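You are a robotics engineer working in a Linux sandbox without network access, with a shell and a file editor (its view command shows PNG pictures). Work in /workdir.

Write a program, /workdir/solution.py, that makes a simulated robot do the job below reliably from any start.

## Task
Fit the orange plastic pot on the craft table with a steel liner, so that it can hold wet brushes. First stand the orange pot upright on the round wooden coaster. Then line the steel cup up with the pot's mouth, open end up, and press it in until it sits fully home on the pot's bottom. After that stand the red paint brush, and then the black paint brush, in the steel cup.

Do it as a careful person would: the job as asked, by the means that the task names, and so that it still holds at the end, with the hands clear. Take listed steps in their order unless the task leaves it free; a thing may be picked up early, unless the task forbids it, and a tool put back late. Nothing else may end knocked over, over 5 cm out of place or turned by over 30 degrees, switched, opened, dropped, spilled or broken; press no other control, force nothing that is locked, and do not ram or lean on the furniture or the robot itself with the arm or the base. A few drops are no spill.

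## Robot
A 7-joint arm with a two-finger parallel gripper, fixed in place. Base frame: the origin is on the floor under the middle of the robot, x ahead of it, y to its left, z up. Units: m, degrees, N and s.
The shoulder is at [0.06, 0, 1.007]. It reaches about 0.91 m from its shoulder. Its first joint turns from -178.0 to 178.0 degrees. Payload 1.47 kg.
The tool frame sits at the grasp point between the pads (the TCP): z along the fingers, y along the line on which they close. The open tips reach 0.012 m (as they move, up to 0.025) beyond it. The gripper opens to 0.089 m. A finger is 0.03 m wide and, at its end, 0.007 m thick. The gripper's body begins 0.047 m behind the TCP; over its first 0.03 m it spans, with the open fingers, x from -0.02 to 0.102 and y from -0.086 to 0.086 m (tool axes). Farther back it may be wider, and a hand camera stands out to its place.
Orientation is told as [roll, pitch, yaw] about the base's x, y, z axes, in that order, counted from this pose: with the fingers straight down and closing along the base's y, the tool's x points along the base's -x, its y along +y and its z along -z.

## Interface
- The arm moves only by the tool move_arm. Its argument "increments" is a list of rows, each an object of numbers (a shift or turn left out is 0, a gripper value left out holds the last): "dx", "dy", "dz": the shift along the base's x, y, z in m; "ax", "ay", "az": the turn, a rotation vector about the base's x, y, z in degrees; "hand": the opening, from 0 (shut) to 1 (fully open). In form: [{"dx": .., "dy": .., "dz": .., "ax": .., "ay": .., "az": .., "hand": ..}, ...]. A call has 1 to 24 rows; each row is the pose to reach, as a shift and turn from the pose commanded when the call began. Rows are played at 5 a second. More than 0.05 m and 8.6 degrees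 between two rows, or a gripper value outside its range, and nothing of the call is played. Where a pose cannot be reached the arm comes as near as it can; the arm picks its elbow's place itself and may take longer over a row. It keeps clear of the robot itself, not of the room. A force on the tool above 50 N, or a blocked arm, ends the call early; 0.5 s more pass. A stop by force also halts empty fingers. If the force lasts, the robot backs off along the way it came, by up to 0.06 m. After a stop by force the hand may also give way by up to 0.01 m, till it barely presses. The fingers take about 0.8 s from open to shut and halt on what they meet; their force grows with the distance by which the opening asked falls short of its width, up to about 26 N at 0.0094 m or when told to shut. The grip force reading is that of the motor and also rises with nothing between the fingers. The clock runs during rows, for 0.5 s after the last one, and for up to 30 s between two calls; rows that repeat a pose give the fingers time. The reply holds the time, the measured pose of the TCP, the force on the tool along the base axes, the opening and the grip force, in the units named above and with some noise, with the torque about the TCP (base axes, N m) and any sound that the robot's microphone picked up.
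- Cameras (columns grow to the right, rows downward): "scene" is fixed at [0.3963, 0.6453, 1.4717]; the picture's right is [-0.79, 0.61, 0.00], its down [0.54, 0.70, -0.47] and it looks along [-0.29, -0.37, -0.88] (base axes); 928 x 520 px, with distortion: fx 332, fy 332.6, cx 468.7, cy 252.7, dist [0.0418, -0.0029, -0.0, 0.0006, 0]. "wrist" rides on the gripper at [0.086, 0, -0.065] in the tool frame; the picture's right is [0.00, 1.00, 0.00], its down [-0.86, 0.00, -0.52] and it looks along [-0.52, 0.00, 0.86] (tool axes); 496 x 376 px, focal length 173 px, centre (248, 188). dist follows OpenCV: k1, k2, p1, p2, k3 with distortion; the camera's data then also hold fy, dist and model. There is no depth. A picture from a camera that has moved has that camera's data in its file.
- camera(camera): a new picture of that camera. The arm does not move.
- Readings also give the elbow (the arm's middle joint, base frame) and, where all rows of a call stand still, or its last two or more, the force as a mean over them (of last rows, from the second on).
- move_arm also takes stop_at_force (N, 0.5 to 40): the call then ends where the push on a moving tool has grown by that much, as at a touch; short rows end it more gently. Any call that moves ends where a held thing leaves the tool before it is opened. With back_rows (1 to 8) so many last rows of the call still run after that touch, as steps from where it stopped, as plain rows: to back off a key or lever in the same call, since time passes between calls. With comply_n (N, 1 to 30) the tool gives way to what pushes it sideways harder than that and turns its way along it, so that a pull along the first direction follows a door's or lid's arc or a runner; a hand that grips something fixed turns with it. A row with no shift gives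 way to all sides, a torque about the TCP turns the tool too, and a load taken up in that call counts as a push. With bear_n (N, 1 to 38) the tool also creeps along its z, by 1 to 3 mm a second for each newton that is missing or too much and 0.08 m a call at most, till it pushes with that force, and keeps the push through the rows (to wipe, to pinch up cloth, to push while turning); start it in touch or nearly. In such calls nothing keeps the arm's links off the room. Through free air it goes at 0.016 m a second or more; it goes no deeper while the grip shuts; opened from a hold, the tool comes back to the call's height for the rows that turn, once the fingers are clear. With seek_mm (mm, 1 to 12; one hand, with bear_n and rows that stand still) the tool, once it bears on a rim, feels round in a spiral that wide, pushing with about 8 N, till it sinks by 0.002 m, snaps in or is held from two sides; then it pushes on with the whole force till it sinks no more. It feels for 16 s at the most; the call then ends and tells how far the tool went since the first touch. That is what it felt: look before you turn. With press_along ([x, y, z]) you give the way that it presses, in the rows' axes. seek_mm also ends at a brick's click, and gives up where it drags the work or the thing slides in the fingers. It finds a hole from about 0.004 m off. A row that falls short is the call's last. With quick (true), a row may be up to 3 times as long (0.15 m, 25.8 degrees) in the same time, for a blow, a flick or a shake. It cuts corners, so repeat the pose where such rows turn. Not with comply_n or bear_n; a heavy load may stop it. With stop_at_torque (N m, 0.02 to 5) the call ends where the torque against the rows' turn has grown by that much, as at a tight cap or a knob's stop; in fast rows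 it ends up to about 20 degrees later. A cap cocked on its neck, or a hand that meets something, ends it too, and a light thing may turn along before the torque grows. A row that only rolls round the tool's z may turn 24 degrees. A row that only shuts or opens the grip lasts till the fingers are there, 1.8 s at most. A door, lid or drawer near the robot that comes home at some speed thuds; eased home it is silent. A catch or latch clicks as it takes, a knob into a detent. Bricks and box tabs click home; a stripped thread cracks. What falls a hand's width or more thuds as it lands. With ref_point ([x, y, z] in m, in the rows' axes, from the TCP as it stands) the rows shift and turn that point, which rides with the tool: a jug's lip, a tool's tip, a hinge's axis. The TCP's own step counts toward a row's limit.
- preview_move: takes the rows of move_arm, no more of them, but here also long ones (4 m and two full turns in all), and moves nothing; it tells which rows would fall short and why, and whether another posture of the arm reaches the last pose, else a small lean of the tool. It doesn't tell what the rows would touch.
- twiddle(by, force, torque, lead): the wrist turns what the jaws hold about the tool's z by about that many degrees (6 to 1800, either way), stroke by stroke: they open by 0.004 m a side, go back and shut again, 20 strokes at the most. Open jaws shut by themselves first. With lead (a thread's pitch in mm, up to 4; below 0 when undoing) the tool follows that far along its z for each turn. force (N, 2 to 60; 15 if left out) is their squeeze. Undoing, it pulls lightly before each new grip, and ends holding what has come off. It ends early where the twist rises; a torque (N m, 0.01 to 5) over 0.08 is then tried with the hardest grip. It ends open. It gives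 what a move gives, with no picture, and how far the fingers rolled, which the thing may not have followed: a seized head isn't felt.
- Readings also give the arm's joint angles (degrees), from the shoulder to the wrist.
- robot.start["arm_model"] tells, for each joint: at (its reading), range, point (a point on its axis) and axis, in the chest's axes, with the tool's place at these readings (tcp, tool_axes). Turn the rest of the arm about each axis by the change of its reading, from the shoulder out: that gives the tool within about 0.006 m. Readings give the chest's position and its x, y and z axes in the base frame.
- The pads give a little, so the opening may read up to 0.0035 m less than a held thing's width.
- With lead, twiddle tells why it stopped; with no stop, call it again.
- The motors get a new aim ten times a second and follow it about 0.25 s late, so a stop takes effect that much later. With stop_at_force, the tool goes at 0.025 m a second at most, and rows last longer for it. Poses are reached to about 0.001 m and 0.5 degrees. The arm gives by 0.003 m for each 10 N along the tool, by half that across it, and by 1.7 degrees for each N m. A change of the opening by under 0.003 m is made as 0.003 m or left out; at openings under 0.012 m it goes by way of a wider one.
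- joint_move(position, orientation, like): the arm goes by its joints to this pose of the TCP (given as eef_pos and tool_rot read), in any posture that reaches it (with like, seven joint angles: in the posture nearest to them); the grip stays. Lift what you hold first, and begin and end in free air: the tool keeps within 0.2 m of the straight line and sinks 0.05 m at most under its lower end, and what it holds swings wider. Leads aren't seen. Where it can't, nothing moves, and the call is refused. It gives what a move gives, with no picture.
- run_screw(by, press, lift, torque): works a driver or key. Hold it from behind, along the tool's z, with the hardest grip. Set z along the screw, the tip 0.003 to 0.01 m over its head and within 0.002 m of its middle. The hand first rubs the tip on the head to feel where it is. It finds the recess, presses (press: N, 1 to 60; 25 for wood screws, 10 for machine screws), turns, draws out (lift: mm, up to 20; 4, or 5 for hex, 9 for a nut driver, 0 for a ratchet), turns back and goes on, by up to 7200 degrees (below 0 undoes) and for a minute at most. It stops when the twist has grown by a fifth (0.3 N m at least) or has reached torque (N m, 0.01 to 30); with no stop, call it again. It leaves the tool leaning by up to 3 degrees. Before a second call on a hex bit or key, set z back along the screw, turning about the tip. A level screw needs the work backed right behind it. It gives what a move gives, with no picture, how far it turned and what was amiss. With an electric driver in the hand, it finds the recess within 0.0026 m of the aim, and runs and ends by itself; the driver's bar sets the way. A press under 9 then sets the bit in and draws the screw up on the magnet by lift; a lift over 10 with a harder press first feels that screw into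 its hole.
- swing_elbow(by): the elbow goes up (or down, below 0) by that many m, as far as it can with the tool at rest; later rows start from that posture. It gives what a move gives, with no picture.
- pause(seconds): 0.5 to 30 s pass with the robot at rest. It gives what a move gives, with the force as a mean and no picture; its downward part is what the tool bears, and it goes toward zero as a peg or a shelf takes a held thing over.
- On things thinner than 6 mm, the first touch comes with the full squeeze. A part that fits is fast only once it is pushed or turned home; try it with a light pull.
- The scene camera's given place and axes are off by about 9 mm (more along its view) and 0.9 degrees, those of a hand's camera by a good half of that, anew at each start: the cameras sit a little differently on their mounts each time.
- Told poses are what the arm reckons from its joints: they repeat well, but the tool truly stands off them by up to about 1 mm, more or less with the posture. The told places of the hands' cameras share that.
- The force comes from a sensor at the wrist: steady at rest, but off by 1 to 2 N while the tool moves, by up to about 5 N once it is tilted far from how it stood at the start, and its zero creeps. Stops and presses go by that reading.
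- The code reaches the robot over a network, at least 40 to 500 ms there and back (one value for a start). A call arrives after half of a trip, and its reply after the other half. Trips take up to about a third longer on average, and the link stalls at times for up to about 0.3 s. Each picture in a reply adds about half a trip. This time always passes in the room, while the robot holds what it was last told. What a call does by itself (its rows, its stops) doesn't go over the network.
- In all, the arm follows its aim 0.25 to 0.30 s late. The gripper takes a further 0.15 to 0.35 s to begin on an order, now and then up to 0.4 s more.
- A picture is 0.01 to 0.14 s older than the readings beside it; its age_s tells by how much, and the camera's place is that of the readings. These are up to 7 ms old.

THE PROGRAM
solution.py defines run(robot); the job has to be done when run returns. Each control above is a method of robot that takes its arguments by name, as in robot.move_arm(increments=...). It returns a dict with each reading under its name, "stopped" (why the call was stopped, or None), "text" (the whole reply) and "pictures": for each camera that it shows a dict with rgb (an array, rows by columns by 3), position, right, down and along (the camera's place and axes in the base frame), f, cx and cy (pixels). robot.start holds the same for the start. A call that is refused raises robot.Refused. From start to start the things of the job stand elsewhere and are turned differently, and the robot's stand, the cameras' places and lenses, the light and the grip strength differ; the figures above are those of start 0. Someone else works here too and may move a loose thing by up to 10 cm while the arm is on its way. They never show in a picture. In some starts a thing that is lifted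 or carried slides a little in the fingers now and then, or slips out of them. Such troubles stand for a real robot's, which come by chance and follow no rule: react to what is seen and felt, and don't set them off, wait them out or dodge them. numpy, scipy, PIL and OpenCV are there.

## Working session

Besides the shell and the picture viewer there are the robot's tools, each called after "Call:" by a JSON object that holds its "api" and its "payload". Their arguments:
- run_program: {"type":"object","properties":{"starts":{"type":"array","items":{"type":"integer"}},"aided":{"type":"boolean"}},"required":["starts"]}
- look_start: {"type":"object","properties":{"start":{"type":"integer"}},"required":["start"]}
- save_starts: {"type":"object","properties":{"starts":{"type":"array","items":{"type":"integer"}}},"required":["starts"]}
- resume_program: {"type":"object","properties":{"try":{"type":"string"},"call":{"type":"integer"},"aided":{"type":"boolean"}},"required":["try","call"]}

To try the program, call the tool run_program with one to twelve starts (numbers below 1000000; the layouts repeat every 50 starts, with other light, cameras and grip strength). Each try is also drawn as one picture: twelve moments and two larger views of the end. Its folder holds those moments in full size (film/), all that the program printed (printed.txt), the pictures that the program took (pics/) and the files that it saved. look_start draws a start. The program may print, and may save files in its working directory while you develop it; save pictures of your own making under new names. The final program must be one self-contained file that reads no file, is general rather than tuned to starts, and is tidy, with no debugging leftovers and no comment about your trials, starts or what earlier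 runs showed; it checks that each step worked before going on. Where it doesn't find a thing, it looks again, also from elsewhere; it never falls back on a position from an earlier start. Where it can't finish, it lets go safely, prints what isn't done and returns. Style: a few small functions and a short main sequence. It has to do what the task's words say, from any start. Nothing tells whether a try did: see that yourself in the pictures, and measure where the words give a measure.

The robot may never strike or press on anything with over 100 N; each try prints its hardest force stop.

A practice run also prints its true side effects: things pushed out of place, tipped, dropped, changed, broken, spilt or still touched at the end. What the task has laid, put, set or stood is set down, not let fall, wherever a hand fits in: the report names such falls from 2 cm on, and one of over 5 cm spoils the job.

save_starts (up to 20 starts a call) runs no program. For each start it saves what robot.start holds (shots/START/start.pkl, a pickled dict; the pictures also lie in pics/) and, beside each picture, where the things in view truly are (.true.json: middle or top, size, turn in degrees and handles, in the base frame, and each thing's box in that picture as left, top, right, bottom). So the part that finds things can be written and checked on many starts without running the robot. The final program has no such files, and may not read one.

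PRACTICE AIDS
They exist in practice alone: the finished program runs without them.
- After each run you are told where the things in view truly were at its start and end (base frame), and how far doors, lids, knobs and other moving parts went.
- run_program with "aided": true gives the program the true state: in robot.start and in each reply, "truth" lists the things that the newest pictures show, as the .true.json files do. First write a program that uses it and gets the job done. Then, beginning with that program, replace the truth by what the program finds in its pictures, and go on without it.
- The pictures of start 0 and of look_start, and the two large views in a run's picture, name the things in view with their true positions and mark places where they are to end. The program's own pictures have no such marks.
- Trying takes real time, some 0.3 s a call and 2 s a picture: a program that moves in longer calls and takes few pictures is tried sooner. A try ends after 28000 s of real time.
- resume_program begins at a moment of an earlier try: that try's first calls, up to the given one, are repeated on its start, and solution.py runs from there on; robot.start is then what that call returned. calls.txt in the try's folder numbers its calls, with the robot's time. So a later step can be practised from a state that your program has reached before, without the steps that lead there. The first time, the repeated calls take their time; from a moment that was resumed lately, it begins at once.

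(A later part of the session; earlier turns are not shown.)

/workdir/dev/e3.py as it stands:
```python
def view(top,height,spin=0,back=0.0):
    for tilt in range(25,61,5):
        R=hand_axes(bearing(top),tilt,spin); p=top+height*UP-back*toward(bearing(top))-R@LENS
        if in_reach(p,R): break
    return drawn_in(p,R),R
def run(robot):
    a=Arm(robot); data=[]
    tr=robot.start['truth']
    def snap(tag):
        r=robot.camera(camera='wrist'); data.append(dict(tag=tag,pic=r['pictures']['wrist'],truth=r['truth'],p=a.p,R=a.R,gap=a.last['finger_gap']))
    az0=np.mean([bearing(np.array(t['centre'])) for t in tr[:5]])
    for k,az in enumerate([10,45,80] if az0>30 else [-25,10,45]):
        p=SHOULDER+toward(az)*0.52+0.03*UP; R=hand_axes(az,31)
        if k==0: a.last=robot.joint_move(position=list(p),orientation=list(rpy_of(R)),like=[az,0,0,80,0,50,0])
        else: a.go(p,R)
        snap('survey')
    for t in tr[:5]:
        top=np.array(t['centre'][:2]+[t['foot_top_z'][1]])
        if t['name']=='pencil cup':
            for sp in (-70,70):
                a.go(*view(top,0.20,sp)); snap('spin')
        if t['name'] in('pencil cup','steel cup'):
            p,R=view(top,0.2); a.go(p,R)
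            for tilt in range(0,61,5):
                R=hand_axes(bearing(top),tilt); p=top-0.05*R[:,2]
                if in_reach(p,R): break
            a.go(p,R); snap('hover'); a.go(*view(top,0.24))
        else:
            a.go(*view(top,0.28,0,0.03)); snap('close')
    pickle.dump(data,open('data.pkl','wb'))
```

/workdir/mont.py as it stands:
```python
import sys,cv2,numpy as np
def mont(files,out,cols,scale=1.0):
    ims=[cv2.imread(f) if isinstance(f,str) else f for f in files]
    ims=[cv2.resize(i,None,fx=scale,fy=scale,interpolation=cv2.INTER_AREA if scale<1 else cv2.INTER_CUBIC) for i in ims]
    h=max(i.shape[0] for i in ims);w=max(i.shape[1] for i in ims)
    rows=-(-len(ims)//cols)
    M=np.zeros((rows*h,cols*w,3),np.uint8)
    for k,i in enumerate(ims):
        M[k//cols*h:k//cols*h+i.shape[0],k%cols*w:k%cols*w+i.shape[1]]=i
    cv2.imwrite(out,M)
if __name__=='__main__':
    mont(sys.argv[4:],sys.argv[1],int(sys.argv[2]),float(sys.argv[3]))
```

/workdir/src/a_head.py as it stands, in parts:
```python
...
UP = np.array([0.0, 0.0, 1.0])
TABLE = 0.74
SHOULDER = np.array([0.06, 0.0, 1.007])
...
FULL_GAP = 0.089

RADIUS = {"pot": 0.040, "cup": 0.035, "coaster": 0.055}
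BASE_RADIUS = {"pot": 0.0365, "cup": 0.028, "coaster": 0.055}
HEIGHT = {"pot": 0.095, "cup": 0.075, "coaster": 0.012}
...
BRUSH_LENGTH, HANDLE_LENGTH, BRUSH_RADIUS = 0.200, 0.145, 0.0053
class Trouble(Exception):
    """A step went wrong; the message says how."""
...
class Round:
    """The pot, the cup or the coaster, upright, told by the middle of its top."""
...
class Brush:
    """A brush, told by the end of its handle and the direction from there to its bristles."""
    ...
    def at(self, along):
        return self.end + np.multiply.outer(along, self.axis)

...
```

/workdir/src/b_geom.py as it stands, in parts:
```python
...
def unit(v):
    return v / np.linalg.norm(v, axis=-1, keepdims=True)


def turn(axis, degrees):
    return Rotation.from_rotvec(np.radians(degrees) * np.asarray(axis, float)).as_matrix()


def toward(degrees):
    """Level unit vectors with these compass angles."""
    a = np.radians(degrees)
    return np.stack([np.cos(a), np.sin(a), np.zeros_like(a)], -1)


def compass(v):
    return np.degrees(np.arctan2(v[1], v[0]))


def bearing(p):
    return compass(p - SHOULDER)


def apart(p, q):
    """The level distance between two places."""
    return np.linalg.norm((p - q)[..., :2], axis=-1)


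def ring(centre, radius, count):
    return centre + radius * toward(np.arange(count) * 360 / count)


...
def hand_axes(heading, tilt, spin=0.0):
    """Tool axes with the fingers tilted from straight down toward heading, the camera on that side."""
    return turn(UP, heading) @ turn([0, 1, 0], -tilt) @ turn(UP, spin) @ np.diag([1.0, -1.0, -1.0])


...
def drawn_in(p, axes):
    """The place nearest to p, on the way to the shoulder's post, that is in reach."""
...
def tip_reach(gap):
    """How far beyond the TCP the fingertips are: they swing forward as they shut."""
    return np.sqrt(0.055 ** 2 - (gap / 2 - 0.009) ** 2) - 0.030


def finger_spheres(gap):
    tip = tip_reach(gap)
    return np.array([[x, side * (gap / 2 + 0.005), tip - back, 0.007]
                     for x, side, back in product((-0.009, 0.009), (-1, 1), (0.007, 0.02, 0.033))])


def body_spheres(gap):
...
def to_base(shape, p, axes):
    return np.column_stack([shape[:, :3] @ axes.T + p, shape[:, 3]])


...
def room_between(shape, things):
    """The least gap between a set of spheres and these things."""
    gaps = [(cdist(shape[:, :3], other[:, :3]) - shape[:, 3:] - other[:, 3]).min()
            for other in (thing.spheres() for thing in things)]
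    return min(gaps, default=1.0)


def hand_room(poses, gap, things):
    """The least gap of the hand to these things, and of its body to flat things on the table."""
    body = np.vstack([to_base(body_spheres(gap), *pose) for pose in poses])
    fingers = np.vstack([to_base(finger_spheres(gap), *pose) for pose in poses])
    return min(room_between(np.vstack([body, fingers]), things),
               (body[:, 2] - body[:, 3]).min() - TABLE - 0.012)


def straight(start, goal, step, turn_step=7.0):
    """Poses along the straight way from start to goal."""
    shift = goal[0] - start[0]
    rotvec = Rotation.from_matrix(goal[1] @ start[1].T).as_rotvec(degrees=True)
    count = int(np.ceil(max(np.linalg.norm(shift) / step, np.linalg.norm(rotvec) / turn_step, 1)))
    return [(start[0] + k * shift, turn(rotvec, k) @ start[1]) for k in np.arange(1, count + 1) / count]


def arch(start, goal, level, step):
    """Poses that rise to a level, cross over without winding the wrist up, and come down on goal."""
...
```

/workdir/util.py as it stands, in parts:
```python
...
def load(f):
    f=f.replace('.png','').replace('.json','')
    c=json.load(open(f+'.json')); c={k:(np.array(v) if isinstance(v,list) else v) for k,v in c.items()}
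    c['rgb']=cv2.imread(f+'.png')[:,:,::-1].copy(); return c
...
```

View /workdir/m1.png

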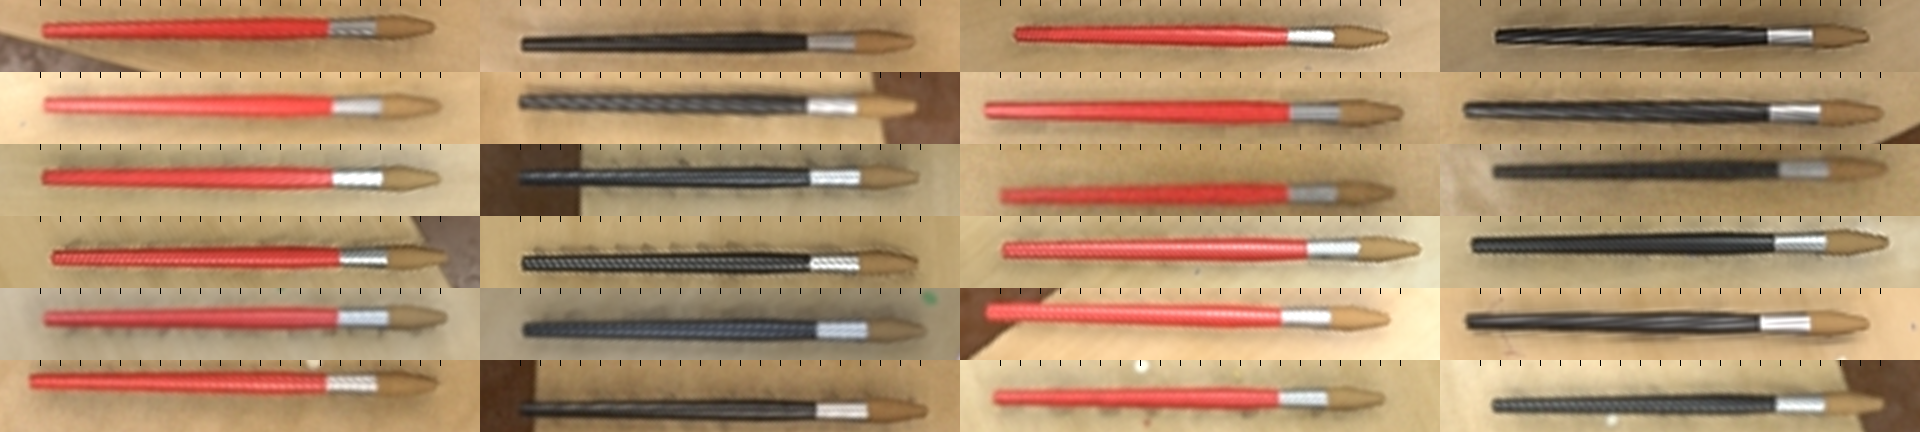

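```bash
cd /workdir; cat > src/c_vision.py <<'E'
# ---------------------------------------------------------------- pictures

MAP_STEP = 0.002
# Weights of red, green and blue whose sum rises from a thing's top to what lies round it.
EDGE_COLOUR = {"pot": (-0.25, 0.0, 1.0), "cup": (1.0, 0.0, -1.0), "coaster": (-0.4, -0.4, -0.2)}


def ramp(value, zero, one):
    return np.clip((value - zero) / (one - zero), 0, 1)


def likeness(rgb, stuff):
    """How much each of these colours looks like that stuff, from 0 to 1."""
    hsv = cv2.cvtColor(np.float32(rgb).reshape(1, -1, 3), cv2.COLOR_RGB2HSV).reshape(rgb.shape)
    hue, sat, light = (hsv[..., 0] + 180) % 360 - 180, hsv[..., 1], hsv[..., 2]
    woody = ramp(hue, 18, 26) * ramp(hue, 62, 50)
    return {"pot": lambda: ramp(sat, 0.62, 0.76) * ramp(hue, -5, 3) * ramp(hue, 40, 32),
            "cup": lambda: ramp(sat, 0.34, 0.22),
            "coaster": lambda: woody * ramp(sat, 0.08, 0.18) * ramp(sat, 0.68, 0.58) * ramp(light, 0.35, 0.5),
            "red": lambda: ramp(np.abs(hue), 20, 12) * ramp(sat, 0.28, 0.42) * ramp(light, 0.25, 0.4),
            "black": lambda: ramp(light, 0.62, 0.45) * ramp(sat, 0.5, 0.35),
            "ferrule": lambda: ramp(sat, 0.34, 0.2) * ramp(light, 0.3, 0.45),
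            "bristle": lambda: woody * ramp(sat, 0.22, 0.34)}[stuff]()


class Picture:
    """A picture of the hand camera; mount holds the shift and turn of the camera from its told place."""

    def __init__(self, shot, mount, hidden_by):
        self.rgb = np.float32(shot["rgb"]) / 255
        self.f, self.centre = shot["f"], np.array([shot["cx"], shot["cy"]]) - 0.5
        if "dist" in shot:
            lens = np.array([[self.f, 0, self.centre[0]], [0, shot["fy"], self.centre[1]], [0, 0, 1]])
            even = np.array([[self.f, 0, self.centre[0]], [0, self.f, self.centre[1]], [0, 0, 1]])
            self.rgb = cv2.undistort(self.rgb, lens, np.array(shot["dist"], float), None, even)
        self.told = np.array(shot["position"]), np.column_stack([shot[k] for k in ("right", "down", "along")])
        self.mount_on(mount)
        self.free = np.ones(self.rgb.shape[:2], np.float32)
        self.free[int(0.89 * len(self.free)):] = 0
        depths = (hidden_by[:, :3] - self.place) @ self.axes[:, 2]
        for pixel, radius in zip(self.project(hidden_by[:, :3]), self.f * (hidden_by[:, 3] + 0.003) / depths):
            cv2.circle(self.free, tuple(int(v) for v in pixel), int(abs(radius)), 0, -1)

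    def mount_on(self, mount):
        self.place = self.told[0] + self.told[1] @ mount[:3]
        self.axes = self.told[1] @ turn(mount[3:], 1)

    def project(self, points):
        local = (points - self.place) @ self.axes
        return self.centre + self.f * local[..., :2] / np.maximum(local[..., 2:], 1e-3)

    def cast(self, pixels, level):
        """Where the rays through these pixels meet a level plane."""
        rays = np.column_stack([(pixels - self.centre) / self.f, np.ones(len(pixels))]) @ self.axes.T
        return self.place + rays * ((level - self.place[2]) / rays[:, 2:])

    def sample(self, points):
        """The colours at a two-dimensional array of points, and whether each is in free view."""
        pixels = np.float32(np.clip(self.project(points), -9, 9999))
        return (cv2.remap(self.rgb, pixels, None, cv2.INTER_LINEAR, borderMode=cv2.BORDER_REPLICATE),
                cv2.remap(self.free, pixels, None, cv2.INTER_LINEAR) > 0.99)

    def plan(self, level, middle, half):
        """The picture laid flat on a level plane: its points, their colours and which are in view."""
        line = np.arange(-half, half, MAP_STEP)
        x, y = np.meshgrid(middle[0] + line, middle[1] + line)
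        points = np.dstack([x, y, np.full_like(x, level)])
        rgb, seen = self.sample(points)
        steep = apart(points, self.place) < 1.7 * (self.place[2] - level)
        return points, rgb, seen & steep & (apart(points, SHOULDER) < 1.02)


# ---------------------------------------------------------------- finding round things

@dataclass
class Sighting:
    """A thing in a picture: how well it fits, and for a round one its rim's pixels and radius."""
    thing: object
    score: float
    picture: Picture
    pixels: np.ndarray = None
    radius: float = 0.0


def round_guesses(picture, kind, level, middle, half):
    """Places where edges stand in a circle of this thing's size round a patch of its colour."""
    points, rgb, seen = picture.plan(level, middle, half + RADIUS[kind])
    shade = cv2.GaussianBlur(rgb @ np.float32(EDGE_COLOUR[kind]), None, 0.8)
    gy, gx = np.gradient(shade)
    weight = seen / (np.hypot(gx, gy) + 0.006)
    size = int(RADIUS[kind] / MAP_STEP) + 4
    y, x = np.mgrid[-size:size + 1, -size:size + 1]
    r = np.hypot(x, y) + 1e-9
    band = np.exp(-0.5 * (r - RADIUS[kind] / MAP_STEP) ** 2)
    disc = r < 0.85 * RADIUS[kind] / MAP_STEP

    def mean(image, kernel):
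        return cv2.filter2D(np.float32(image), -1, np.float32(kernel), borderType=cv2.BORDER_CONSTANT)

    edges = (mean(gx * weight, band * x / r) + mean(gy * weight, band * y / r)) / band.sum()
    score = edges * mean(likeness(rgb, kind) * seen, disc / disc.sum())
    peaks = np.argwhere((score == cv2.dilate(score, np.ones((15, 15)))) & (score > 0.05))
    return [points[i, j] for i, j in sorted(peaks, key=lambda ij: -score[tuple(ij)])[:4]]


def rim_edges(picture, kind, top, radius, width):
    """The strongest edge on each ray across the rim, and how many rays could be looked along."""
    rays = toward(np.arange(0, 360, 4.0))
    if kind == "pot":       # its rim stands out only where no outer wall shows behind it
        rays = rays[rays @ (picture.place - top) < radius]
    offsets = np.linspace(-width, width, 41)
    rgb, seen = picture.sample(top + rays[:, None] * (radius + offsets)[:, None])
    pixel = np.linalg.norm(picture.place - top) / picture.f
    shade = cv2.GaussianBlur(rgb @ np.float32(EDGE_COLOUR[kind]), (0, 1), 0.6 * pixel / (width / 20))
    slope = np.gradient(shade, axis=1) * pixel / (width / 20)
    best = slope.argmax(1)
    good = seen.all(1) & (slope.max(1) > 0.012) & (best > 0) & (best < 40)
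    return top + rays[good] * (radius + offsets[best[good]])[:, None], seen.all(1).sum()


def fit_round(picture, kind, top):
    """Fit the rim near a guess; the sighting's score is the share of the rim that lies on the circle."""
    radius = RADIUS[kind]
    pixel = np.linalg.norm(picture.place - top) / picture.f
    for width in (0.005 + pixel, 0.002 + 1.5 * pixel):
        edges, looked = rim_edges(picture, kind, top, radius, width)
        if len(edges) < 24:
            return None
        fit = least_squares(lambda v: np.hypot(*(edges[:, :2] - v[:2]).T) - v[2], [*top[:2], radius],
                            loss="cauchy", f_scale=0.0005)
        top, radius = np.array([*fit.x[:2], top[2]]), fit.x[2]
    on_rim = np.abs(fit.fun) < 0.0005 + 0.4 * pixel
    rgb, seen = picture.sample(np.stack([ring(top, k * radius, 24) for k in (0.3, 0.6, 0.85)]))
    if on_rim.sum() < 24 or abs(radius / RADIUS[kind] - 1) > 0.13 or not seen.any():
        return None
    score = on_rim.sum() / max(looked, 45) * likeness(rgb, kind)[seen].mean()
    return Sighting(Round(kind, top), score, picture, picture.project(edges[on_rim]), radius)


def find_rounds(picture, kind, level, middle, half):
    fits = [fit_round(picture, kind, guess) for guess in round_guesses(picture, kind, level, middle, half)]
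    return [fit for fit in fits if fit]


def fit_mount(groups):
    """The camera's shift and turn that make each group of sightings agree on one rim of the right size."""
    def misfit(v):
        rows = [v[:3] / 0.006, v[3:6] / 0.6]
        for group, centre in zip(groups, v[6:].reshape(-1, 2)):
            for seen in group:
                seen.picture.mount_on(v[:6])
                edges = seen.picture.cast(seen.pixels, seen.thing.top[2])
                slack = 0.0002 + 0.15 * np.linalg.norm(seen.picture.place - seen.thing.top) / seen.picture.f
                off = np.hypot(*(edges[:, :2] - centre).T) - RADIUS[seen.thing.kind]
                kept = 1.0 if seen.thing.kind == "pot" else 0.15
                rows.append(((off - (1 - kept) * off.mean()) / slack) * np.sqrt(2 / len(off)))
        return np.concatenate(rows)

    start = np.concatenate([np.zeros(6)] + [group[-1].thing.top[:2] for group in groups])
    fit = least_squares(misfit, start, loss="soft_l1", f_scale=0.5, x_scale="jac")
    return fit.x[:6], np.sqrt(2 * fit.cost / sum(map(len, groups)))


# ---------------------------------------------------------------- finding brushes

def brush_scores(picture, kind, ends, axes, shown_from=0.006):
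    """How well handle, ferrule and bristles show where brushes with these ends and axes would be."""
    def share(stuff, first, last, aside=0.0):
        points = ends[:, None] + axes[:, None] * np.linspace(first, last, 12)[:, None]
        rgb, seen = picture.sample(points + aside * unit(np.cross(points - picture.place, axes[:, None])))
        return (likeness(rgb, stuff) * seen).sum(1) / np.maximum(seen.sum(1), 6)

    beside = np.minimum(*(share(kind, shown_from, HANDLE_LENGTH, aside) for aside in (-0.012, 0.012)))
    handle = share(kind, shown_from, HANDLE_LENGTH - 0.002) * share(kind, 0.125, HANDLE_LENGTH - 0.001)
    ferrule = share("ferrule", HANDLE_LENGTH + 0.002, 0.168) * (1 - share(kind, HANDLE_LENGTH + 0.001, 0.156) / 2)
    return handle * (1 - beside) * ferrule * share("bristle", 0.172, 0.19)


def find_lying_brushes(picture, kind, middle, half):
    """Follow each thin streak of the handle's colour and slide a brush along it both ways."""
    points, rgb, seen = picture.plan(TABLE + BRUSH_RADIUS, middle, half + BRUSH_LENGTH / 2)
    shade = rgb[..., 0] - rgb[..., 1] if kind == "red" else -rgb[..., 0]
    disc = cv2.getStructuringElement(cv2.MORPH_ELLIPSE, (11, 11))
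    ridge = cv2.morphologyEx(cv2.GaussianBlur(shade, None, 0.7), cv2.MORPH_TOPHAT, disc) * seen
    streaks = (ridge > (0.1 if kind == "red" else 0.15)) & (likeness(rgb, kind) > 0.3)
    count, labels, stats, _ = cv2.connectedComponentsWithStats(np.uint8(streaks))
    found = []
    for label in np.flatnonzero(stats[1:, cv2.CC_STAT_AREA] > 40) + 1:
        streak = points[labels == label]
        vx, vy, x, y = cv2.fitLine(np.float32(streak[:, :2] / MAP_STEP), cv2.DIST_WELSCH, 0, 0.01, 0.01).ravel()
        centre = np.array([x * MAP_STEP, y * MAP_STEP, streak[0, 2]])
        back = np.tile(np.arange(0, HANDLE_LENGTH, 0.001), 2)
        axes = np.repeat([[vx, vy, 0.0], [-vx, -vy, 0.0]], len(back) // 2, axis=0)
        ends = centre - axes * back[:, None]
        scores = brush_scores(picture, kind, ends, axes)
        best = scores.argmax()
        alike = (scores > 0.9 * scores[best]) & (axes @ axes[best] > 0)
        if alike.any():
            found.append(Sighting(Brush(kind, ends[alike].mean(0), axes[best]), scores[best], picture))
    return found


E
cat > t3.py <<'E'
exec(''.join(open('src/'+f).read() for f in ['a_head.py','b_geom.py','c_vision.py']))
import pickle,glob,json,time,sys
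names=['pot','coaster','cup','red','black']
for d in sorted(glob.glob('runs/008_*')):
    D=pickle.load(open(d+'/data.pkl','rb'))
    st=int(d.split('start')[1]); T=json.load(open(f'shots/{st}/pics/000_scene.true.json'))['things']
    true={n:np.array(t['centre']) for n,t in zip(names,T)}; yaw={n:t['yaw'] for n,t in zip(names,T)}
    def pics(m): return [Picture(x['pic'],m,to_base(np.vstack([finger_spheres(x['gap']),body_spheres(x['gap'])[:4]]),x['p'],x['R'])) for x in D]
    groups={n:[] for n in names[:3]}
    t0=time.time()
    for k,pic in enumerate(pics(np.zeros(6))[:5]):
        for n in groups:
            for s in find_rounds(pic,n,TABLE+HEIGHT[n],pic.place,0.55):
                if s.score>.5 and apart(s.thing.top,true[n])<.025: groups[n].append(s)
    m,res=fit_mount([g for g in groups.values() if g])
    out='%2d n=%s res %.2f m=%s|'%(st,[len(g) for g in groups.values()],res,np.round(np.r_[m[:3]*1e3,m[3:]],1))
    P=pics(m); close=dict(pot=5,coaster=6,cup=7,red=8,black=9)
    for n in names:
        good=[];bad=[0];err=None
        for k,pic in enumerate(P):
            S=find_rounds(pic,n,TABLE+HEIGHT[n],pic.place,0.55) if n in HEIGHT else find_lying_brushes(pic,n,pic.place,0.5)
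            g=0
            for s in S:
                c=s.thing.top if n in HEIGHT else s.thing.at(0.1)
                if apart(c,true[n])<.015:
                    g=max(g,s.score)
                    if k==close[n] and g==s.score: err=(apart(c,true[n])*1e3,(s.radius-RADIUS[n])*1e3 if n in HEIGHT else (compass(s.thing.axis)-yaw[n]+180)%360-180)
                else: bad.append(s.score)
            good.append(g)
        out+=' %s %.2f/%.2f/b%.2f e%s|'%(n[:3],max(good[:3]),good[close[n]],max(bad),'%.1f,%.1f'%err if err else None)
    print(out)
E
time python3 t3.py
```

```text
 0 n=[3, 3, 3] res 2.11 m=[-1.1 -0.3 -4.6 -0.7 -0.1 -0.3]| pot 1.00/0.85/b0.03 e0.3,-0.1| coa 0.99/0.97/b0.39 e0.9,-1.9| cup 1.00/1.00/b0.40 e1.0,-0.1| red 0.91/0.94/b0.10 e1.5,-0.3| bla 0.78/0.84/b0.32 e0.4,-0.3|
 1 n=[4, 1, 2] res 2.08 m=[  0.2   5.4 -19.7   0.3  -0.1   0.4]| pot 1.00/0.70/b0.00 e2.3,-1.3| coa 0.98/0.84/b0.31 e0.8,-1.5| cup 1.00/1.00/b0.42 e0.9,0.3| red 1.00/1.00/b0.10 e1.7,0.0| bla 0.96/0.84/b0.38 e1.2,-0.7|
11 n=[4, 2, 2] res 2.49 m=[-0.5  3.4 -1.1  0.1  0.2  0.5]| pot 1.00/0.76/b0.00 e3.0,-0.1| coa 1.00/1.00/b0.40 e2.7,-1.7| cup 0.97/1.00/b0.40 e3.5,0.1| red 0.98/1.00/b0.14 e2.2,-0.2| bla 0.98/1.00/b0.12 e1.3,-0.0|
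12 n=[3, 3, 2] res 1.65 m=[-2.9 -3.6 12.6  0.2 -0.1  0.4]| pot 0.62/0.94/b0.00 e1.0,0.2| coa 0.96/0.94/b0.37 e1.7,-1.7| cup 1.00/0.87/b0.37 e1.1,0.8| red 1.00/1.00/b0.03 e0.4,0.1| bla 1.00/0.65/b0.34 e1.5,1.6|
15 n=[4, 3, 2] res 2.63 m=[-3.6  1.5  0.   0.2  0.2  0.3]| pot 1.00/0.70/b0.00 e3.9,0.2| coa 0.93/0.90/b0.37 e2.5,-1.8| cup 1.00/1.00/b0.42 e3.8,0.2| red 0.99/0.96/b0.18 e2.3,0.0| bla 1.00/0.97/b0.26 e1.7,0.3|
 2 n=[4, 3, 3] res 2.71 m=[-0.  -2.7 -2.9  0.5  0.3 -0.7]| pot 1.00/0.85/b0.13 e2.1,0.0| coa 0.97/0.94/b0.39 e1.5,-2.0| cup 0.97/0.97/b0.43 e2.8,0.3| red 0.99/1.00/b0.00 e2.5,0.2| bla 0.95/0.80/b0.42 e1.8,0.2|
22 n=[3, 2, 3] res 2.41 m=[-3.1  0.6 -2.5  0.2 -0.3  0.1]| pot 0.98/0.54/b0.14 e2.5,-0.4| coa 0.91/0.96/b0.39 e1.9,-1.8| cup 1.00/1.00/b0.83 e3.6,0.2| red 1.00/1.00/b0.30 e2.4,-0.2| bla 0.99/1.00/b0.36 e1.4,-0.7|
24 n=[3, 3, 2] res 3.04 m=[-7.9  3.3  9.7  0.2  0.7  0.1]| pot 0.81/0.85/b0.00 e3.4,-0.4| coa 0.99/0.90/b0.33 e2.5,-1.2| cup 1.00/1.00/b0.42 e4.1,1.0| red 0.93/0.98/b0.26 e0.3,-0.1| bla 0.68/0.96/b0.25 e4.0,0.4|
27 n=[4, 4, 3] res 2.40 m=[-3.5  8.9  0.7  1.   0.3  0.1]| pot 1.00/0.88/b0.00 e5.0,-0.2| coa 0.99/0.93/b0.34 e1.9,-0.9| cup 1.00/0.92/b0.38 e6.3,1.8| red 0.91/0.97/b0.08 e2.3,-0.2| bla 0.87/0.82/b0.16 e0.8,0.0|
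 3 n=[3, 4, 2] res 2.58 m=[-3.2 -5.4  2.   0.1  0.1  0.5]| pot 0.92/0.88/b0.00 e3.0,0.0| coa 0.97/0.98/b0.34 e2.8,-1.5| cup 1.00/1.00/b0.40 e3.2,0.1| red 0.99/1.00/b0.14 e1.6,0.8| bla 1.00/0.90/b0.28 e1.9,0.5|
 8 n=[4, 3, 3] res 2.38 m=[ 6.5  8.2  6.3  0.6 -0.4  0.3]| pot 1.00/0.78/b0.00 e4.6,-1.1| coa 0.97/0.96/b0.36 e2.2,-1.5| cup 1.00/0.87/b0.53 e4.3,0.9| red 0.99/1.00/b0.01 e1.4,0.1| bla 1.00/1.00/b0.52 e1.2,0.5|
 9 n=[4, 3, 2] res 2.81 m=[-4.2  0.3 -5.5  0.6  0.2  0. ]| pot 1.00/0.84/b0.00 e2.7,0.1| coa 0.94/0.94/b0.30 e1.8,-1.6| cup 0.96/1.00/b0.44 e2.2,-0.2| red 1.00/1.00/b0.15 e1.6,0.4| bla 0.98/1.00/b0.22 e1.7,-1.0|
real	1m16.648s
user	1m16.853s
sys	0m2.391s
```

```bash
cd /workdir; cat > t4.py <<'E'
exec(''.join(open('src/'+f).read() for f in ['a_head.py','b_geom.py','c_vision.py']))
import pickle,glob,json,time,sys
from mont import mont
names=['pot','coaster','cup','red','black']
ims=[]
for st in (27,1,24):
    D=pickle.load(open(f'runs/008_start{st}/data.pkl','rb'))
    T=json.load(open(f'shots/{st}/pics/000_scene.true.json'))['things']
    true={n:np.array(t['centre']) for n,t in zip(names,T)}
    def pics(m): return [Picture(x['pic'],m,to_base(np.vstack([finger_spheres(x['gap']),body_spheres(x['gap'])[:4]]),x['p'],x['R'])) for x in D]
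    S=[]
    for k,pic in enumerate(pics(np.zeros(6))):
        for n in names[:3]:
            for s in find_rounds(pic,n,TABLE+HEIGHT[n],true[n],0.03):
                if s.score>.5: S.append((k,s))
    def circ(s,m):
        s.picture.mount_on(m); e=s.picture.cast(s.pixels,s.thing.top[2])[:,:2]-true[s.thing.kind][:2]
        A=np.c_[2*e,np.ones(len(e))]; c=np.linalg.lstsq(A,(e**2).sum(1),rcond=None)[0]
        return np.r_[c[:2],np.sqrt(c[2]+c[:2]@c[:2])-RADIUS[s.thing.kind]]*1e3
    f=least_squares(lambda m:np.concatenate([circ(s,m)[:2] for k,s in S]),np.zeros(6),x_scale=[.001]*3+[.1]*3,loss='soft_l1')
    print(st,np.round(np.r_[f.x[:3]*1e3,f.x[3:]],2))
    for k,s in S:
        print('  ',k,s.thing.kind,circ(s,f.x).round(1),len(s.pixels),'%.2f'%np.linalg.norm(s.picture.place-s.thing.top),D[k]['pic']['age_s'])
        if s.thing.kind=='pot' and k in(3,4,5):
            im=cv2.resize(np.uint8(s.picture.rgb[:,:,::-1]*255*(.6+.4*s.picture.free[...,None])),None,fx=3,fy=3,interpolation=cv2.INTER_CUBIC)
            for p in s.pixels: cv2.circle(im,tuple(int(v) for v in p*3+1.5),1,(0,255,0),-1)
            c=(s.picture.project(s.thing.top)*3).astype(int); ims.append(cv2.getRectSubPix(im,(480,480),(int(c[0]),int(c[1]))))
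mont(ims[:8],'m1.png',4)
E
python3 t4.py | head -48
```

```text
27 [-3.42  3.2   2.46  0.18  0.33  0.18]
   0 coaster [-0.8 -2.7 -2.5] 71 0.50 0.043
   0 cup [-0.6  0.5  0.6] 62 0.42 0.043
   1 pot [ 0.7  1.5 -2.5] 51 0.34 0.026
   1 coaster [ 0.3 -0.2 -1.9] 89 0.42 0.026
   1 cup [-0.3  0.6 -0.2] 86 0.33 0.026
   2 pot [ 0.5 -0.8 -2.3] 48 0.36 0.032
   2 coaster [ 0.6  0.7 -0.1] 72 0.61 0.032
   2 cup [-0.7 -0.9  0.7] 71 0.49 0.032
   3 pot [ 0.4 -0.6 -1.5] 68 0.20 0.047
   4 pot [ 1.2  1.4 -1.2] 77 0.20 0.025
   4 coaster [ 0.1  0.6 -1.4] 72 0.40 0.025
   5 pot [-0.3 -1.  -1.3] 52 0.14 0.033
   5 coaster [ 0.4  0.9 -0.7] 33 0.35 0.033
   6 pot [ 0.8  1.8 -2.6] 30 0.33 0.032
   6 coaster [-0.6 -0.5 -1.6] 84 0.28 0.032
   6 cup [-1.3  0.6  1. ] 87 0.27 0.032
   7 cup [-1.6  0.6  0.9] 80 0.14 0.026
   8 coaster [-1.2 -0.6 -0.8] 55 0.36 0.026
   9 coaster [-0.2  1.2  0.3] 46 0.51 0.021
1 [  0.91   5.36 -18.29   0.25  -0.25   0.41]
   0 coaster [-0.7 -2.5 -0.9] 77 0.58 0.091
   0 cup [ 0.1  0.5 -0.3] 90 0.45 0.091
   1 pot [ 0.1  1.5 -1.1] 47 0.42 0.069
   1 coaster [-0.1 -0.3 -1.7] 88 0.43 0.069
   1 cup [ 0.4  0.4 -0.3] 90 0.38 0.069
   2 pot [-0.3  0.5 -2.5] 49 0.38 0.069
   2 coaster [-2.7 -0.  -1.6] 82 0.53 0.069
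   2 cup [0.1 0.  0.2] 38 0.57 0.069
   3 pot [-1.   0.6  0.1] 80 0.21 0.078
   4 pot [ 0.2  0.2 -0.2] 71 0.21 0.09
   4 coaster [-0.1 -0.  -2.7] 64 0.37 0.09
   5 coaster [ 0.9 -0.9 -2.9] 88 0.32 0.081
   6 pot [-0.5  2.3 -1.8] 46 0.29 0.095
   6 cup [-0.1 -0.4 -0.2] 90 0.27 0.095
   7 coaster [ 1.7 -1.  -0.7] 77 0.26 0.101
   8 coaster [-0.5 -1.7 -0.5] 76 0.42 0.07
   8 cup [0.4 0.9 0.1] 77 0.31 0.07
24 [-5.16 -0.98 11.6  -0.36  0.21  0.  ]
   0 coaster [ 0.3 -2.3 -2.8] 54 0.67 0.097
   0 cup [-0.7  3.4  0.2] 90 0.46 0.097
   1 coaster [-1.2 -0.2 -1.4] 65 0.43 0.112
   1 cup [-0.6  1.7 -0.3] 90 0.35 0.112
   2 pot [ 0.6 -1.3 -0.6] 40 0.32 0.1
   2 coaster [-0.9 -0.7 -2.4] 89 0.42 0.1
   2 cup [-0.5 -0.3 -0.2] 40 0.57 0.1
   3 pot [ 1.6 -0.2 -1.7] 70 0.19 0.128
   4 pot [ 0.   1.5 -1.3] 73 0.19 0.106
```

View /workdir/m1.png

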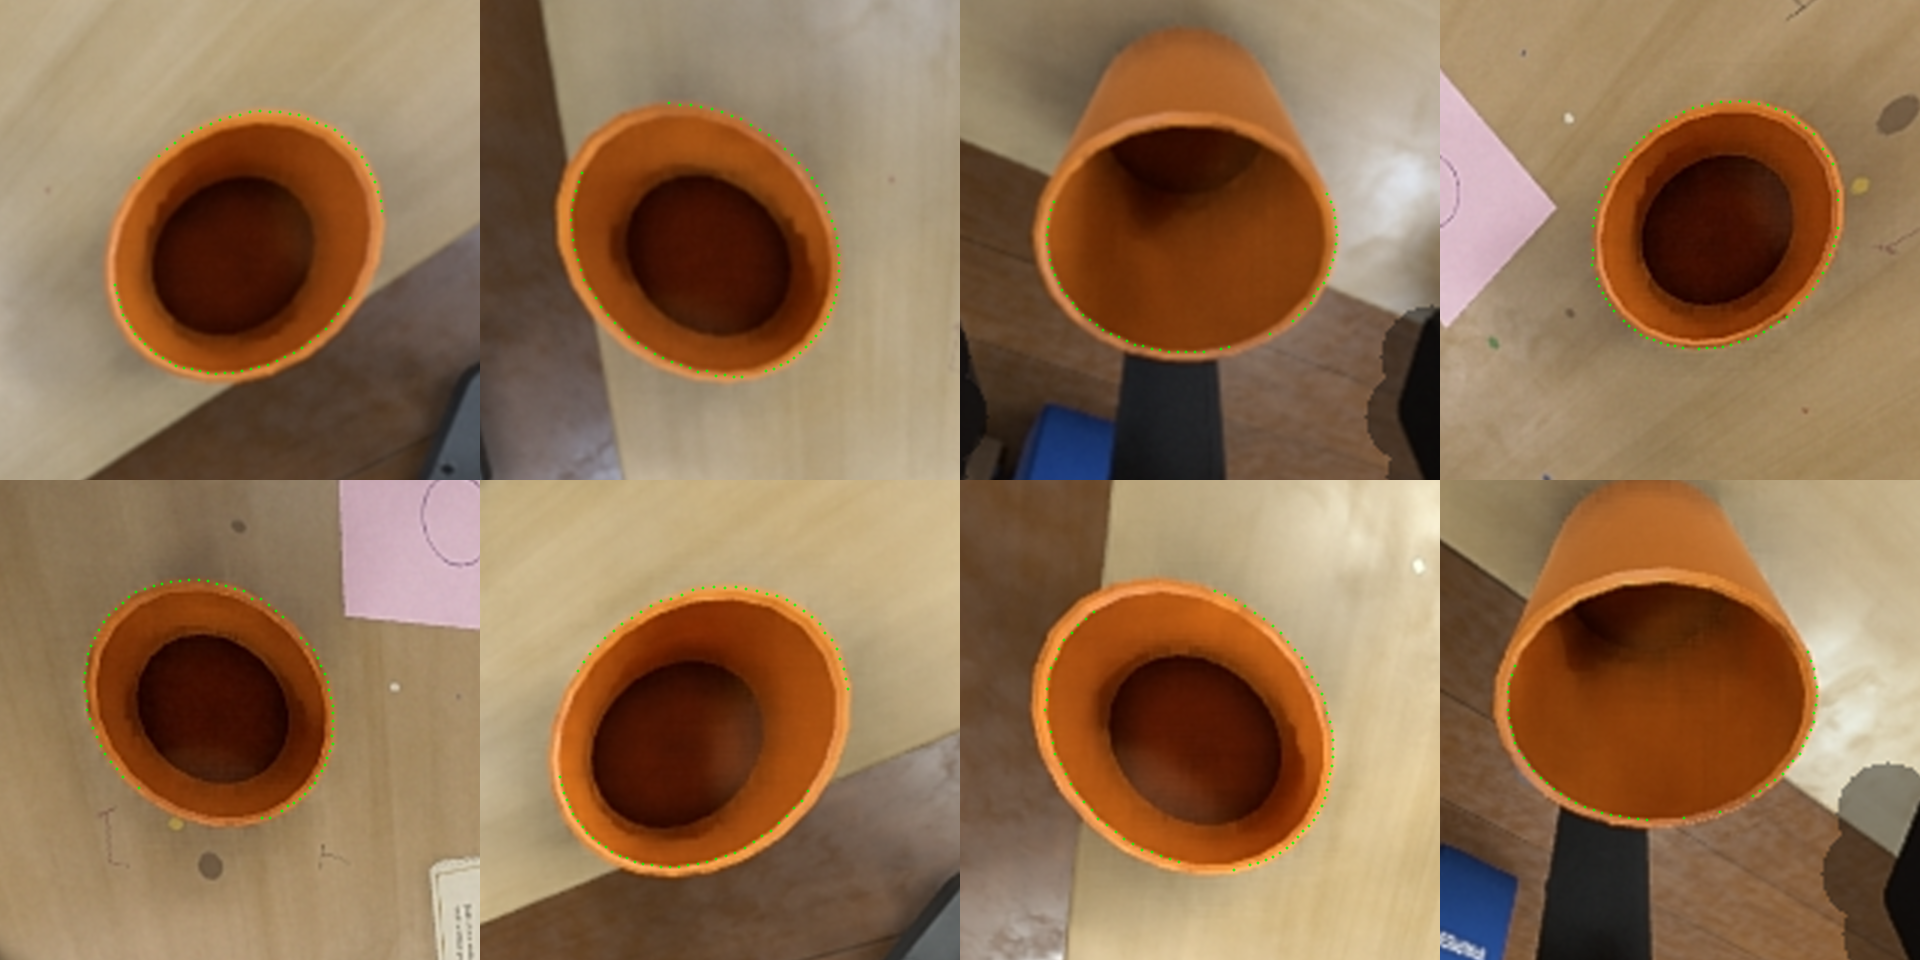

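```bash
cd /workdir; sed -i 's/"pot": (-0.25, 0.0, 1.0)/"pot": (-1.0, 1.0, 0.0)/' src/c_vision.py; python3 t4.py | grep -v -e coaster -e cup | head -30; python3 t3.py | cut -c1-190
```

```text
27 [-2.91  1.85  2.6   0.02  0.29  0.26]
   1 pot [0.1 0.5 0.4] 53 0.34 0.026
   2 pot [ 0.6 -0.5 -0.1] 51 0.36 0.032
   3 pot [-0.5  0.3  0.3] 90 0.20 0.047
   4 pot [0.1 1.4 0.3] 90 0.20 0.025
   5 pot [-0.9 -0.   0.6] 60 0.14 0.033
   6 pot [-0.4  1.3  0.6] 30 0.34 0.032
1 [  0.65   4.84 -18.16   0.18  -0.23   0.43]
   1 pot [-0.4  1.5 -0.1] 49 0.42 0.069
   2 pot [ 0.   0.8 -0.1] 50 0.38 0.069
   3 pot [-0.5  0.1  0.1] 90 0.21 0.078
   4 pot [0.4 0.2 0. ] 90 0.21 0.09
   6 pot [-1.2  1.1 -0.1] 51 0.29 0.095
24 [-4.93 -1.92 11.8  -0.55  0.22  0.03]
   2 pot [-0.   0.  -0.1] 54 0.32 0.1
   3 pot [-0.2 -0.6  0. ] 90 0.19 0.128
   4 pot [-0.6  0.3  0.2] 90 0.19 0.106
   5 pot [ 0.4 -0.2  0.2] 59 0.13 0.105
   5 pot [ 0.4 -0.1  0.2] 59 0.13 0.105
 0 n=[3, 3, 3] res 1.78 m=[-1.2 -1.  -4.2 -0.9 -0.1 -0.3]| pot 1.00/1.00/b0.00 e0.7,0.1| coa 0.99/0.94/b0.40 e0.8,-2.1| cup 0.97/1.00/b0.32 e1.3,-0.2| red 0.94/0.94/b0.12 e1.3,-0.3| bla 0.79
 1 n=[4, 1, 2] res 1.17 m=[ -0.1   3.4 -18.7  -0.1  -0.1   0.5]| pot 1.00/1.00/b0.00 e0.5,0.2| coa 0.98/0.84/b0.31 e1.1,-1.8| cup 1.00/1.00/b0.50 e0.4,0.1| red 1.00/1.00/b0.10 e1.0,0.1| bla 
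11 n=[4, 2, 2] res 1.37 m=[ 0.9  0.8 -1.  -0.2  0.   0.3]| pot 1.00/1.00/b0.00 e1.0,0.3| coa 1.00/1.00/b0.38 e2.0,-1.8| cup 0.96/1.00/b0.38 e1.4,-0.0| red 0.98/1.00/b0.25 e1.4,-0.1| bla 0.98
12 n=[3, 3, 2] res 1.45 m=[-2.9 -4.1 12.9  0.  -0.1  0.4]| pot 0.67/1.00/b0.00 e0.9,0.4| coa 0.93/0.91/b0.37 e1.8,-1.8| cup 1.00/0.87/b0.45 e0.8,0.8| red 1.00/1.00/b0.03 e0.9,0.1| bla 1.00/0
15 n=[4, 3, 2] res 1.52 m=[-2.1 -1.2  0.9 -0.1  0.1  0.2]| pot 1.00/1.00/b0.00 e1.8,-0.0| coa 0.97/0.96/b0.37 e1.6,-2.1| cup 1.00/1.00/b0.47 e1.4,-0.1| red 1.00/0.98/b0.18 e1.3,-0.0| bla 0.9
 2 n=[4, 3, 3] res 1.69 m=[ 0.  -5.2 -2.4  0.1  0.3 -0.7]| pot 1.00/1.00/b0.00 e0.6,0.1| coa 0.98/0.92/b0.37 e1.0,-2.3| cup 1.00/0.97/b0.43 e1.6,0.1| red 0.98/0.99/b0.00 e2.5,0.3| bla 0.95/0
22 n=[3, 2, 3] res 1.56 m=[-3.1 -3.  -2.  -0.4 -0.4 -0. ]| pot 1.00/1.00/b0.00 e1.0,-0.0| coa 0.97/0.97/b0.39 e1.4,-2.0| cup 1.00/1.00/b0.81 e1.2,-0.0| red 1.00/1.00/b0.30 e1.6,-0.1| bla 0.9
24 n=[3, 3, 2] res 1.48 m=[-5.3 -2.  12.1 -0.6  0.2 -0.1]| pot 1.00/1.00/b0.00 e0.1,0.1| coa 0.98/0.91/b0.32 e2.2,-1.9| cup 1.00/1.00/b0.40 e1.4,-0.1| red 0.97/1.00/b0.26 e0.3,-0.2| bla 0.65
27 n=[4, 4, 3] res 1.91 m=[-3.1  2.   3.  -0.   0.2  0.1]| pot 1.00/1.00/b0.00 e1.4,0.6| coa 0.99/0.93/b0.37 e0.7,-1.7| cup 1.00/0.91/b0.36 e1.0,0.8| red 0.93/0.99/b0.08 e1.9,-0.3| bla 0.90/
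 3 n=[3, 4, 2] res 1.60 m=[-2.2 -7.3  2.4 -0.1  0.   0.5]| pot 1.00/1.00/b0.00 e1.2,0.1| coa 0.99/0.93/b0.36 e2.2,-1.7| cup 1.00/1.00/b0.43 e1.5,-0.0| red 1.00/1.00/b0.13 e0.9,0.8| bla 0.99/
 8 n=[4, 3, 3] res 1.59 m=[ 6.6  3.8  7.1 -0.1 -0.4  0.2]| pot 1.00/1.00/b0.00 e0.9,0.1| coa 0.97/0.97/b0.37 e1.4,-1.8| cup 0.99/0.86/b0.40 e0.8,0.3| red 0.98/1.00/b0.01 e0.0,0.2| bla 1.00/0
 9 n=[4, 3, 2] res 1.54 m=[-3.1 -2.3 -5.3  0.2  0.1 -0. ]| pot 1.00/1.00/b0.00 e0.9,0.1| coa 0.87/0.91/b0.29 e1.1,-1.8| cup 1.00/1.00/b0.46 e0.5,-0.3| red 1.00/1.00/b0.15 e0.9,0.3| bla 0.99/
```

```bash
cd /workdir; sed -i 's/RADIUS = {"pot": 0.040, "cup": 0.035, "coaster": 0.055}/RADIUS = {"pot": 0.040, "cup": 0.035, "coaster": 0.053}/' src/a_head.py; grep -n RADIUS src/a_head.py | head -3
cat > src/d_arm.py <<'E'
# ---------------------------------------------------------------- the arm

LEVEL_HAND = np.diag([-1.0, 1.0, -1.0])   # the tool's axes at roll, pitch and yaw zero


def rows_for(start, poses):
    names = ("dx", "dy", "dz", "ax", "ay", "az")
    return [dict(zip(names, map(float, [*(p - start[0]),
                                        *Rotation.from_matrix(axes @ start[1].T).as_rotvec(degrees=True)])))
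            for p, axes in poses]


class Arm:
    """Moves by poses in the base frame; a pose is the TCP's place and the tool's axes."""

    def __init__(self, robot):
        self.robot, self.state = robot, robot.start
        self.load = None        # spheres, in the tool frame, of what the fingers hold

    @property
    def pose(self):
        turned = Rotation.from_euler("xyz", self.state["tool_rot"], degrees=True).as_matrix()
        return np.array(self.state["eef_pos"]), turned @ LEVEL_HAND

    @property
    def gap(self):
        return self.state["finger_gap"]

    def play(self, poses, **options):
        """Follow the poses; tells whether something stopped the arm."""
        poses = list(poses) + [poses[-1]]
        while poses:
            if np.linalg.norm(poses[0][0] - self.pose[0]) > 0.048:
                raise Trouble("the arm fell behind its path")
            self.state = self.robot.move_arm(increments=rows_for(self.pose, poses[:24]), **options)
            if self.state["stopped"]:
                return True
            poses = poses[24:]
        return False

    def follow(self, poses):
        """Go through free air and make sure of the arrival."""
        if self.play(poses):
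            raise Trouble("the arm was stopped: " + self.state["stopped"])
        for _ in range(2):
            if len(straight(self.pose, poses[-1], 0.0015, 1.0)) > 1:
                self.play(straight(self.pose, poses[-1], 0.02))
        if len(straight(self.pose, poses[-1], 0.004, 3.0)) > 1:
            raise Trouble("the arm did not reach its aim")

    def line(self, pose, step=0.025):
        self.follow(straight(self.pose, pose, step))

    def shift(self, by, step=0.025):
        p, axes = self.pose
        self.line((drawn_in(p + by, axes), axes), step)

    def feel(self, pose, force, step=0.004):
        """Creep toward a pose; tells whether the hand met that force on the way."""
        return self.play(straight(self.pose, pose, step), stop_at_force=force)

    def travel(self, goal, things, lowest=TABLE + 0.16):
        """Go to goal over the lowest arch on which the hand and its load clear these things."""
        step = 0.035 if self.load is None else 0.025
        for level in max(lowest, self.pose[0][2], goal[0][2]) + np.arange(0, 0.2, 0.02):
            poses = arch(self.pose, goal, level, step)
            if self.room(poses, things) >= min(0.02, self.room([self.pose, goal], things) - 0.002):
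                break
        self.follow(poses)

    def room(self, poses, things):
        room = hand_room(poses, self.gap, things)
        if self.load is not None:
            room = min(room, room_between(np.vstack([to_base(self.load, *pose) for pose in poses]), things))
        return room

    def open_to(self, gap):
        self.state = self.robot.move_arm(increments=[{"hand": float(min(gap / FULL_GAP, 1))}])

    def raise_elbow(self, pose):
        """Go to a pose high in free air by the joints, with the elbow up and the wrist unwound."""
        angles = Rotation.from_matrix(pose[1] @ LEVEL_HAND).as_euler("xyz", degrees=True)
        self.state = self.robot.joint_move(position=pose[0].tolist(), orientation=angles.tolist(),
                                           like=[float(bearing(pose[0])), 0, 0, 80, 0, 50, 0])


E
cat > dev/e4.py <<'E'
def tb(robot,near):
    r=robot.camera(camera='wrist'); B=[t for t in r['truth'] if t['name']=='paint brush']
    t=min(B,key=lambda t:apart(np.array(t['centre']),near)); ax=toward(t['yaw'])
    return Brush('red',np.array(t['centre'])-0.1*ax,ax),t
def low(p,R,g):
    tip=tip_reach(g); return min((p+R@[x,s*(g/2+w),tip-b])[2] for x in(-.0155,.0155) for s in(-1,1) for w,b in((0.007,0),(0.012,0.008)))-TABLE
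def run(robot):
    a=Arm(robot); T=robot.start['truth']; c=np.array(T[3]['centre'])
    a.raise_elbow((c+[0,0,.25],hand_axes(bearing(c),0)))
    for tilt,roll,skew in [(0,0,0),(35,0,0),(0,20,0),(0,33,0),(35,0,45),(35,0,-60),(35,18,45),(30,25,-30)]:
        b,t=tb(robot,c); c=b.at(.1)
        h=compass(b.axis)
        if toward(h)@toward(bearing(c))<0: h+=180
        h+=skew
        R=hand_axes(h,tilt)
        sg=np.sign(np.cross(toward(h),toward(bearing(c)))[2]) or 1
        R=turn(toward(h),sg*roll)@R
        G=np.array([*b.at(.1)[:2],TABLE+BRUSH_RADIUS])
        def at(g,clear=.0005):
            x=-0.011 if tilt else 0
            p=G-R@[x,0,tip_reach(0.01)]
            return p+R[:,2]*(-(low(p,R,g)-clear)/R[2,2]),R
        g0=0.03+abs(skew)*0.0007
        a.open_to(g0); a.travel((at(g0)[0]-.05*R[:,2],R),[],lowest=0); s=a.feel(at(g0),6)
        gaps=[g for g in (0.045,0.032,0.02) if g<g0-.005 and roll]
        for g in gaps: a.open_to(g); s=a.feel(at(g),6) or s
        if roll: s=a.feel(at(0.012),10) or s
        a.open_to(0); g1=a.gap; F=a.state['force']
        a.play(straight(a.pose,(a.pose[0]+0.03*UP,R),.01)); b2,t2=tb(robot,c)
        print(tilt,roll,skew,'stop',s,'gap',g1,a.gap,F,'|',t['centre'],t['yaw'],'->',t2['centre'],t2['yaw'],t2['tilt'],t2['foot_top_z'],a.state['stopped'])
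        a.play(straight(a.pose,(a.pose[0]-0.029*UP,R),.01)); a.open_to(0.02); a.play(straight(a.pose,(a.pose[0]+0.08*UP,R),.02))
E
cat src/a_head.py src/b_geom.py src/d_arm.py dev/e4.py > solution.py
```

```text
21:RADIUS = {"pot": 0.040, "cup": 0.035, "coaster": 0.053}
22:BASE_RADIUS = {"pot": 0.0365, "cup": 0.028, "coaster": 0.055}
25:BRUSH_LENGTH, HANDLE_LENGTH, BRUSH_RADIUS = 0.200, 0.145, 0.0053
```

Call:
{"api": "run_program", "payload": {"starts": [1], "aided": true}}

```text
start 1: the program ran to its end; ended at 152 s after 101 calls; force stops 0; side effects: none; picture: runs/009_start1/film.png
truly, at the start (base frame, m): pencil cup middle [0.349, 0.668, 0.788], turned 76.0 degrees; wooden coaster middle [0.528, 0.537, 0.746], turned 97.0 degrees; steel cup middle [0.628, 0.41, 0.778], turned 105.0 degrees; paint brush middle [0.564, 0.225, 0.745], turned -28.0 degrees; paint brush middle [0.284, 0.515, 0.745], turned -19.0 degrees
truly, at the end (base frame, m): pencil cup middle [0.349, 0.668, 0.788], turned 76.0 degrees; wooden coaster middle [0.528, 0.537, 0.746], turned 97.0 degrees; steel cup middle [0.628, 0.41, 0.778], turned 105.0 degrees; paint brush middle [0.576, 0.255, 0.745], turned -32.0 degrees; paint brush middle [0.284, 0.515, 0.745], turned -19.0 degrees; blunt pencil middle [0.921, 0.256, 0.744], turned 131.0 degrees; wooden door plaque middle [0.786, 0.532, 0.746], turned 137.0 degrees; blunt pencil middle [0.936, 0.272, 0.744], turned 134.0 degrees; ink pad middle [0.899, 0.419, 0.747], turned 135.0 degrees; blunt pencil middle [0.952, 0.287, 0.744], turned 137.0 degrees; blunt pencil middle [0.967, 0.303, 0.744], turned 140.0 degrees; award card middle [0.587, 0.672, 0.742], turned -41.0 degrees; award card middle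 [0.587, 0.672, 0.741], turned -43.0 degrees; award card middle [0.587, 0.672, 0.74], turned -45.0 degrees
0 0 0 stop False gap 0.0124 0.0124 [0.0, -0.2, 0.5] | [0.564, 0.225, 0.745] -28.0 -> [0.564, 0.225, 0.775] -28.0 1 [0.769, 0.781] None
35 0 0 stop False gap 0.0124 0.0124 [0.2, -0.1, 0.0] | [0.564, 0.225, 0.745] -28.0 -> [0.564, 0.226, 0.775] -28.0 0 [0.77, 0.781] None
0 20 0 stop False gap 0.0113 0.0113 [0.2, 0.0, 0.3] | [0.564, 0.226, 0.745] -28.0 -> [0.565, 0.225, 0.776] -28.0 0 [0.77, 0.781] None
0 33 0 stop False gap 0.0 0.0 [-0.4, -0.4, 5.0] | [0.564, 0.225, 0.745] -28.0 -> [0.565, 0.227, 0.745] -28.0 0 [0.74, 0.751] stopped in row 3: the held thing left the tool; the commanded pose is now the measured one
35 0 45 stop False gap 0.0 0.0 [-1.1, -4.1, 20.2] | [0.57, 0.231, 0.745] -28.0 -> [0.567, 0.235, 0.745] -25.0 0 [0.74, 0.751] stopped in row 3: the held thing left the tool; the commanded pose is now the measured one
35 0 -60 stop False gap 0.008 0.0 [-1.8, -3.3, 23.8] | [0.567, 0.244, 0.745] -25.0 -> [0.564, 0.246, 0.745] -31.0 0 [0.74, 0.751] stopped in row 5: the held thing left the tool; the commanded pose is now the measured one
35 18 45 stop False gap 0.0 0.0 [-0.9, -0.6, 10.2] | [0.567, 0.245, 0.745] -31.0 -> [0.567, 0.246, 0.745] -31.0 0 [0.74, 0.751] stopped in row 3: the held thing left the tool; the commanded pose is now the measured one
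30 25 -30 stop False gap 0.0 0.0 [-0.4, -1.4, 4.1] | [0.57, 0.25, 0.745] -31.0 -> [0.573, 0.254, 0.745] -32.0 0 [0.74, 0.751] stopped in row 3: the held thing left the tool; the commanded pose is now the measured one
```

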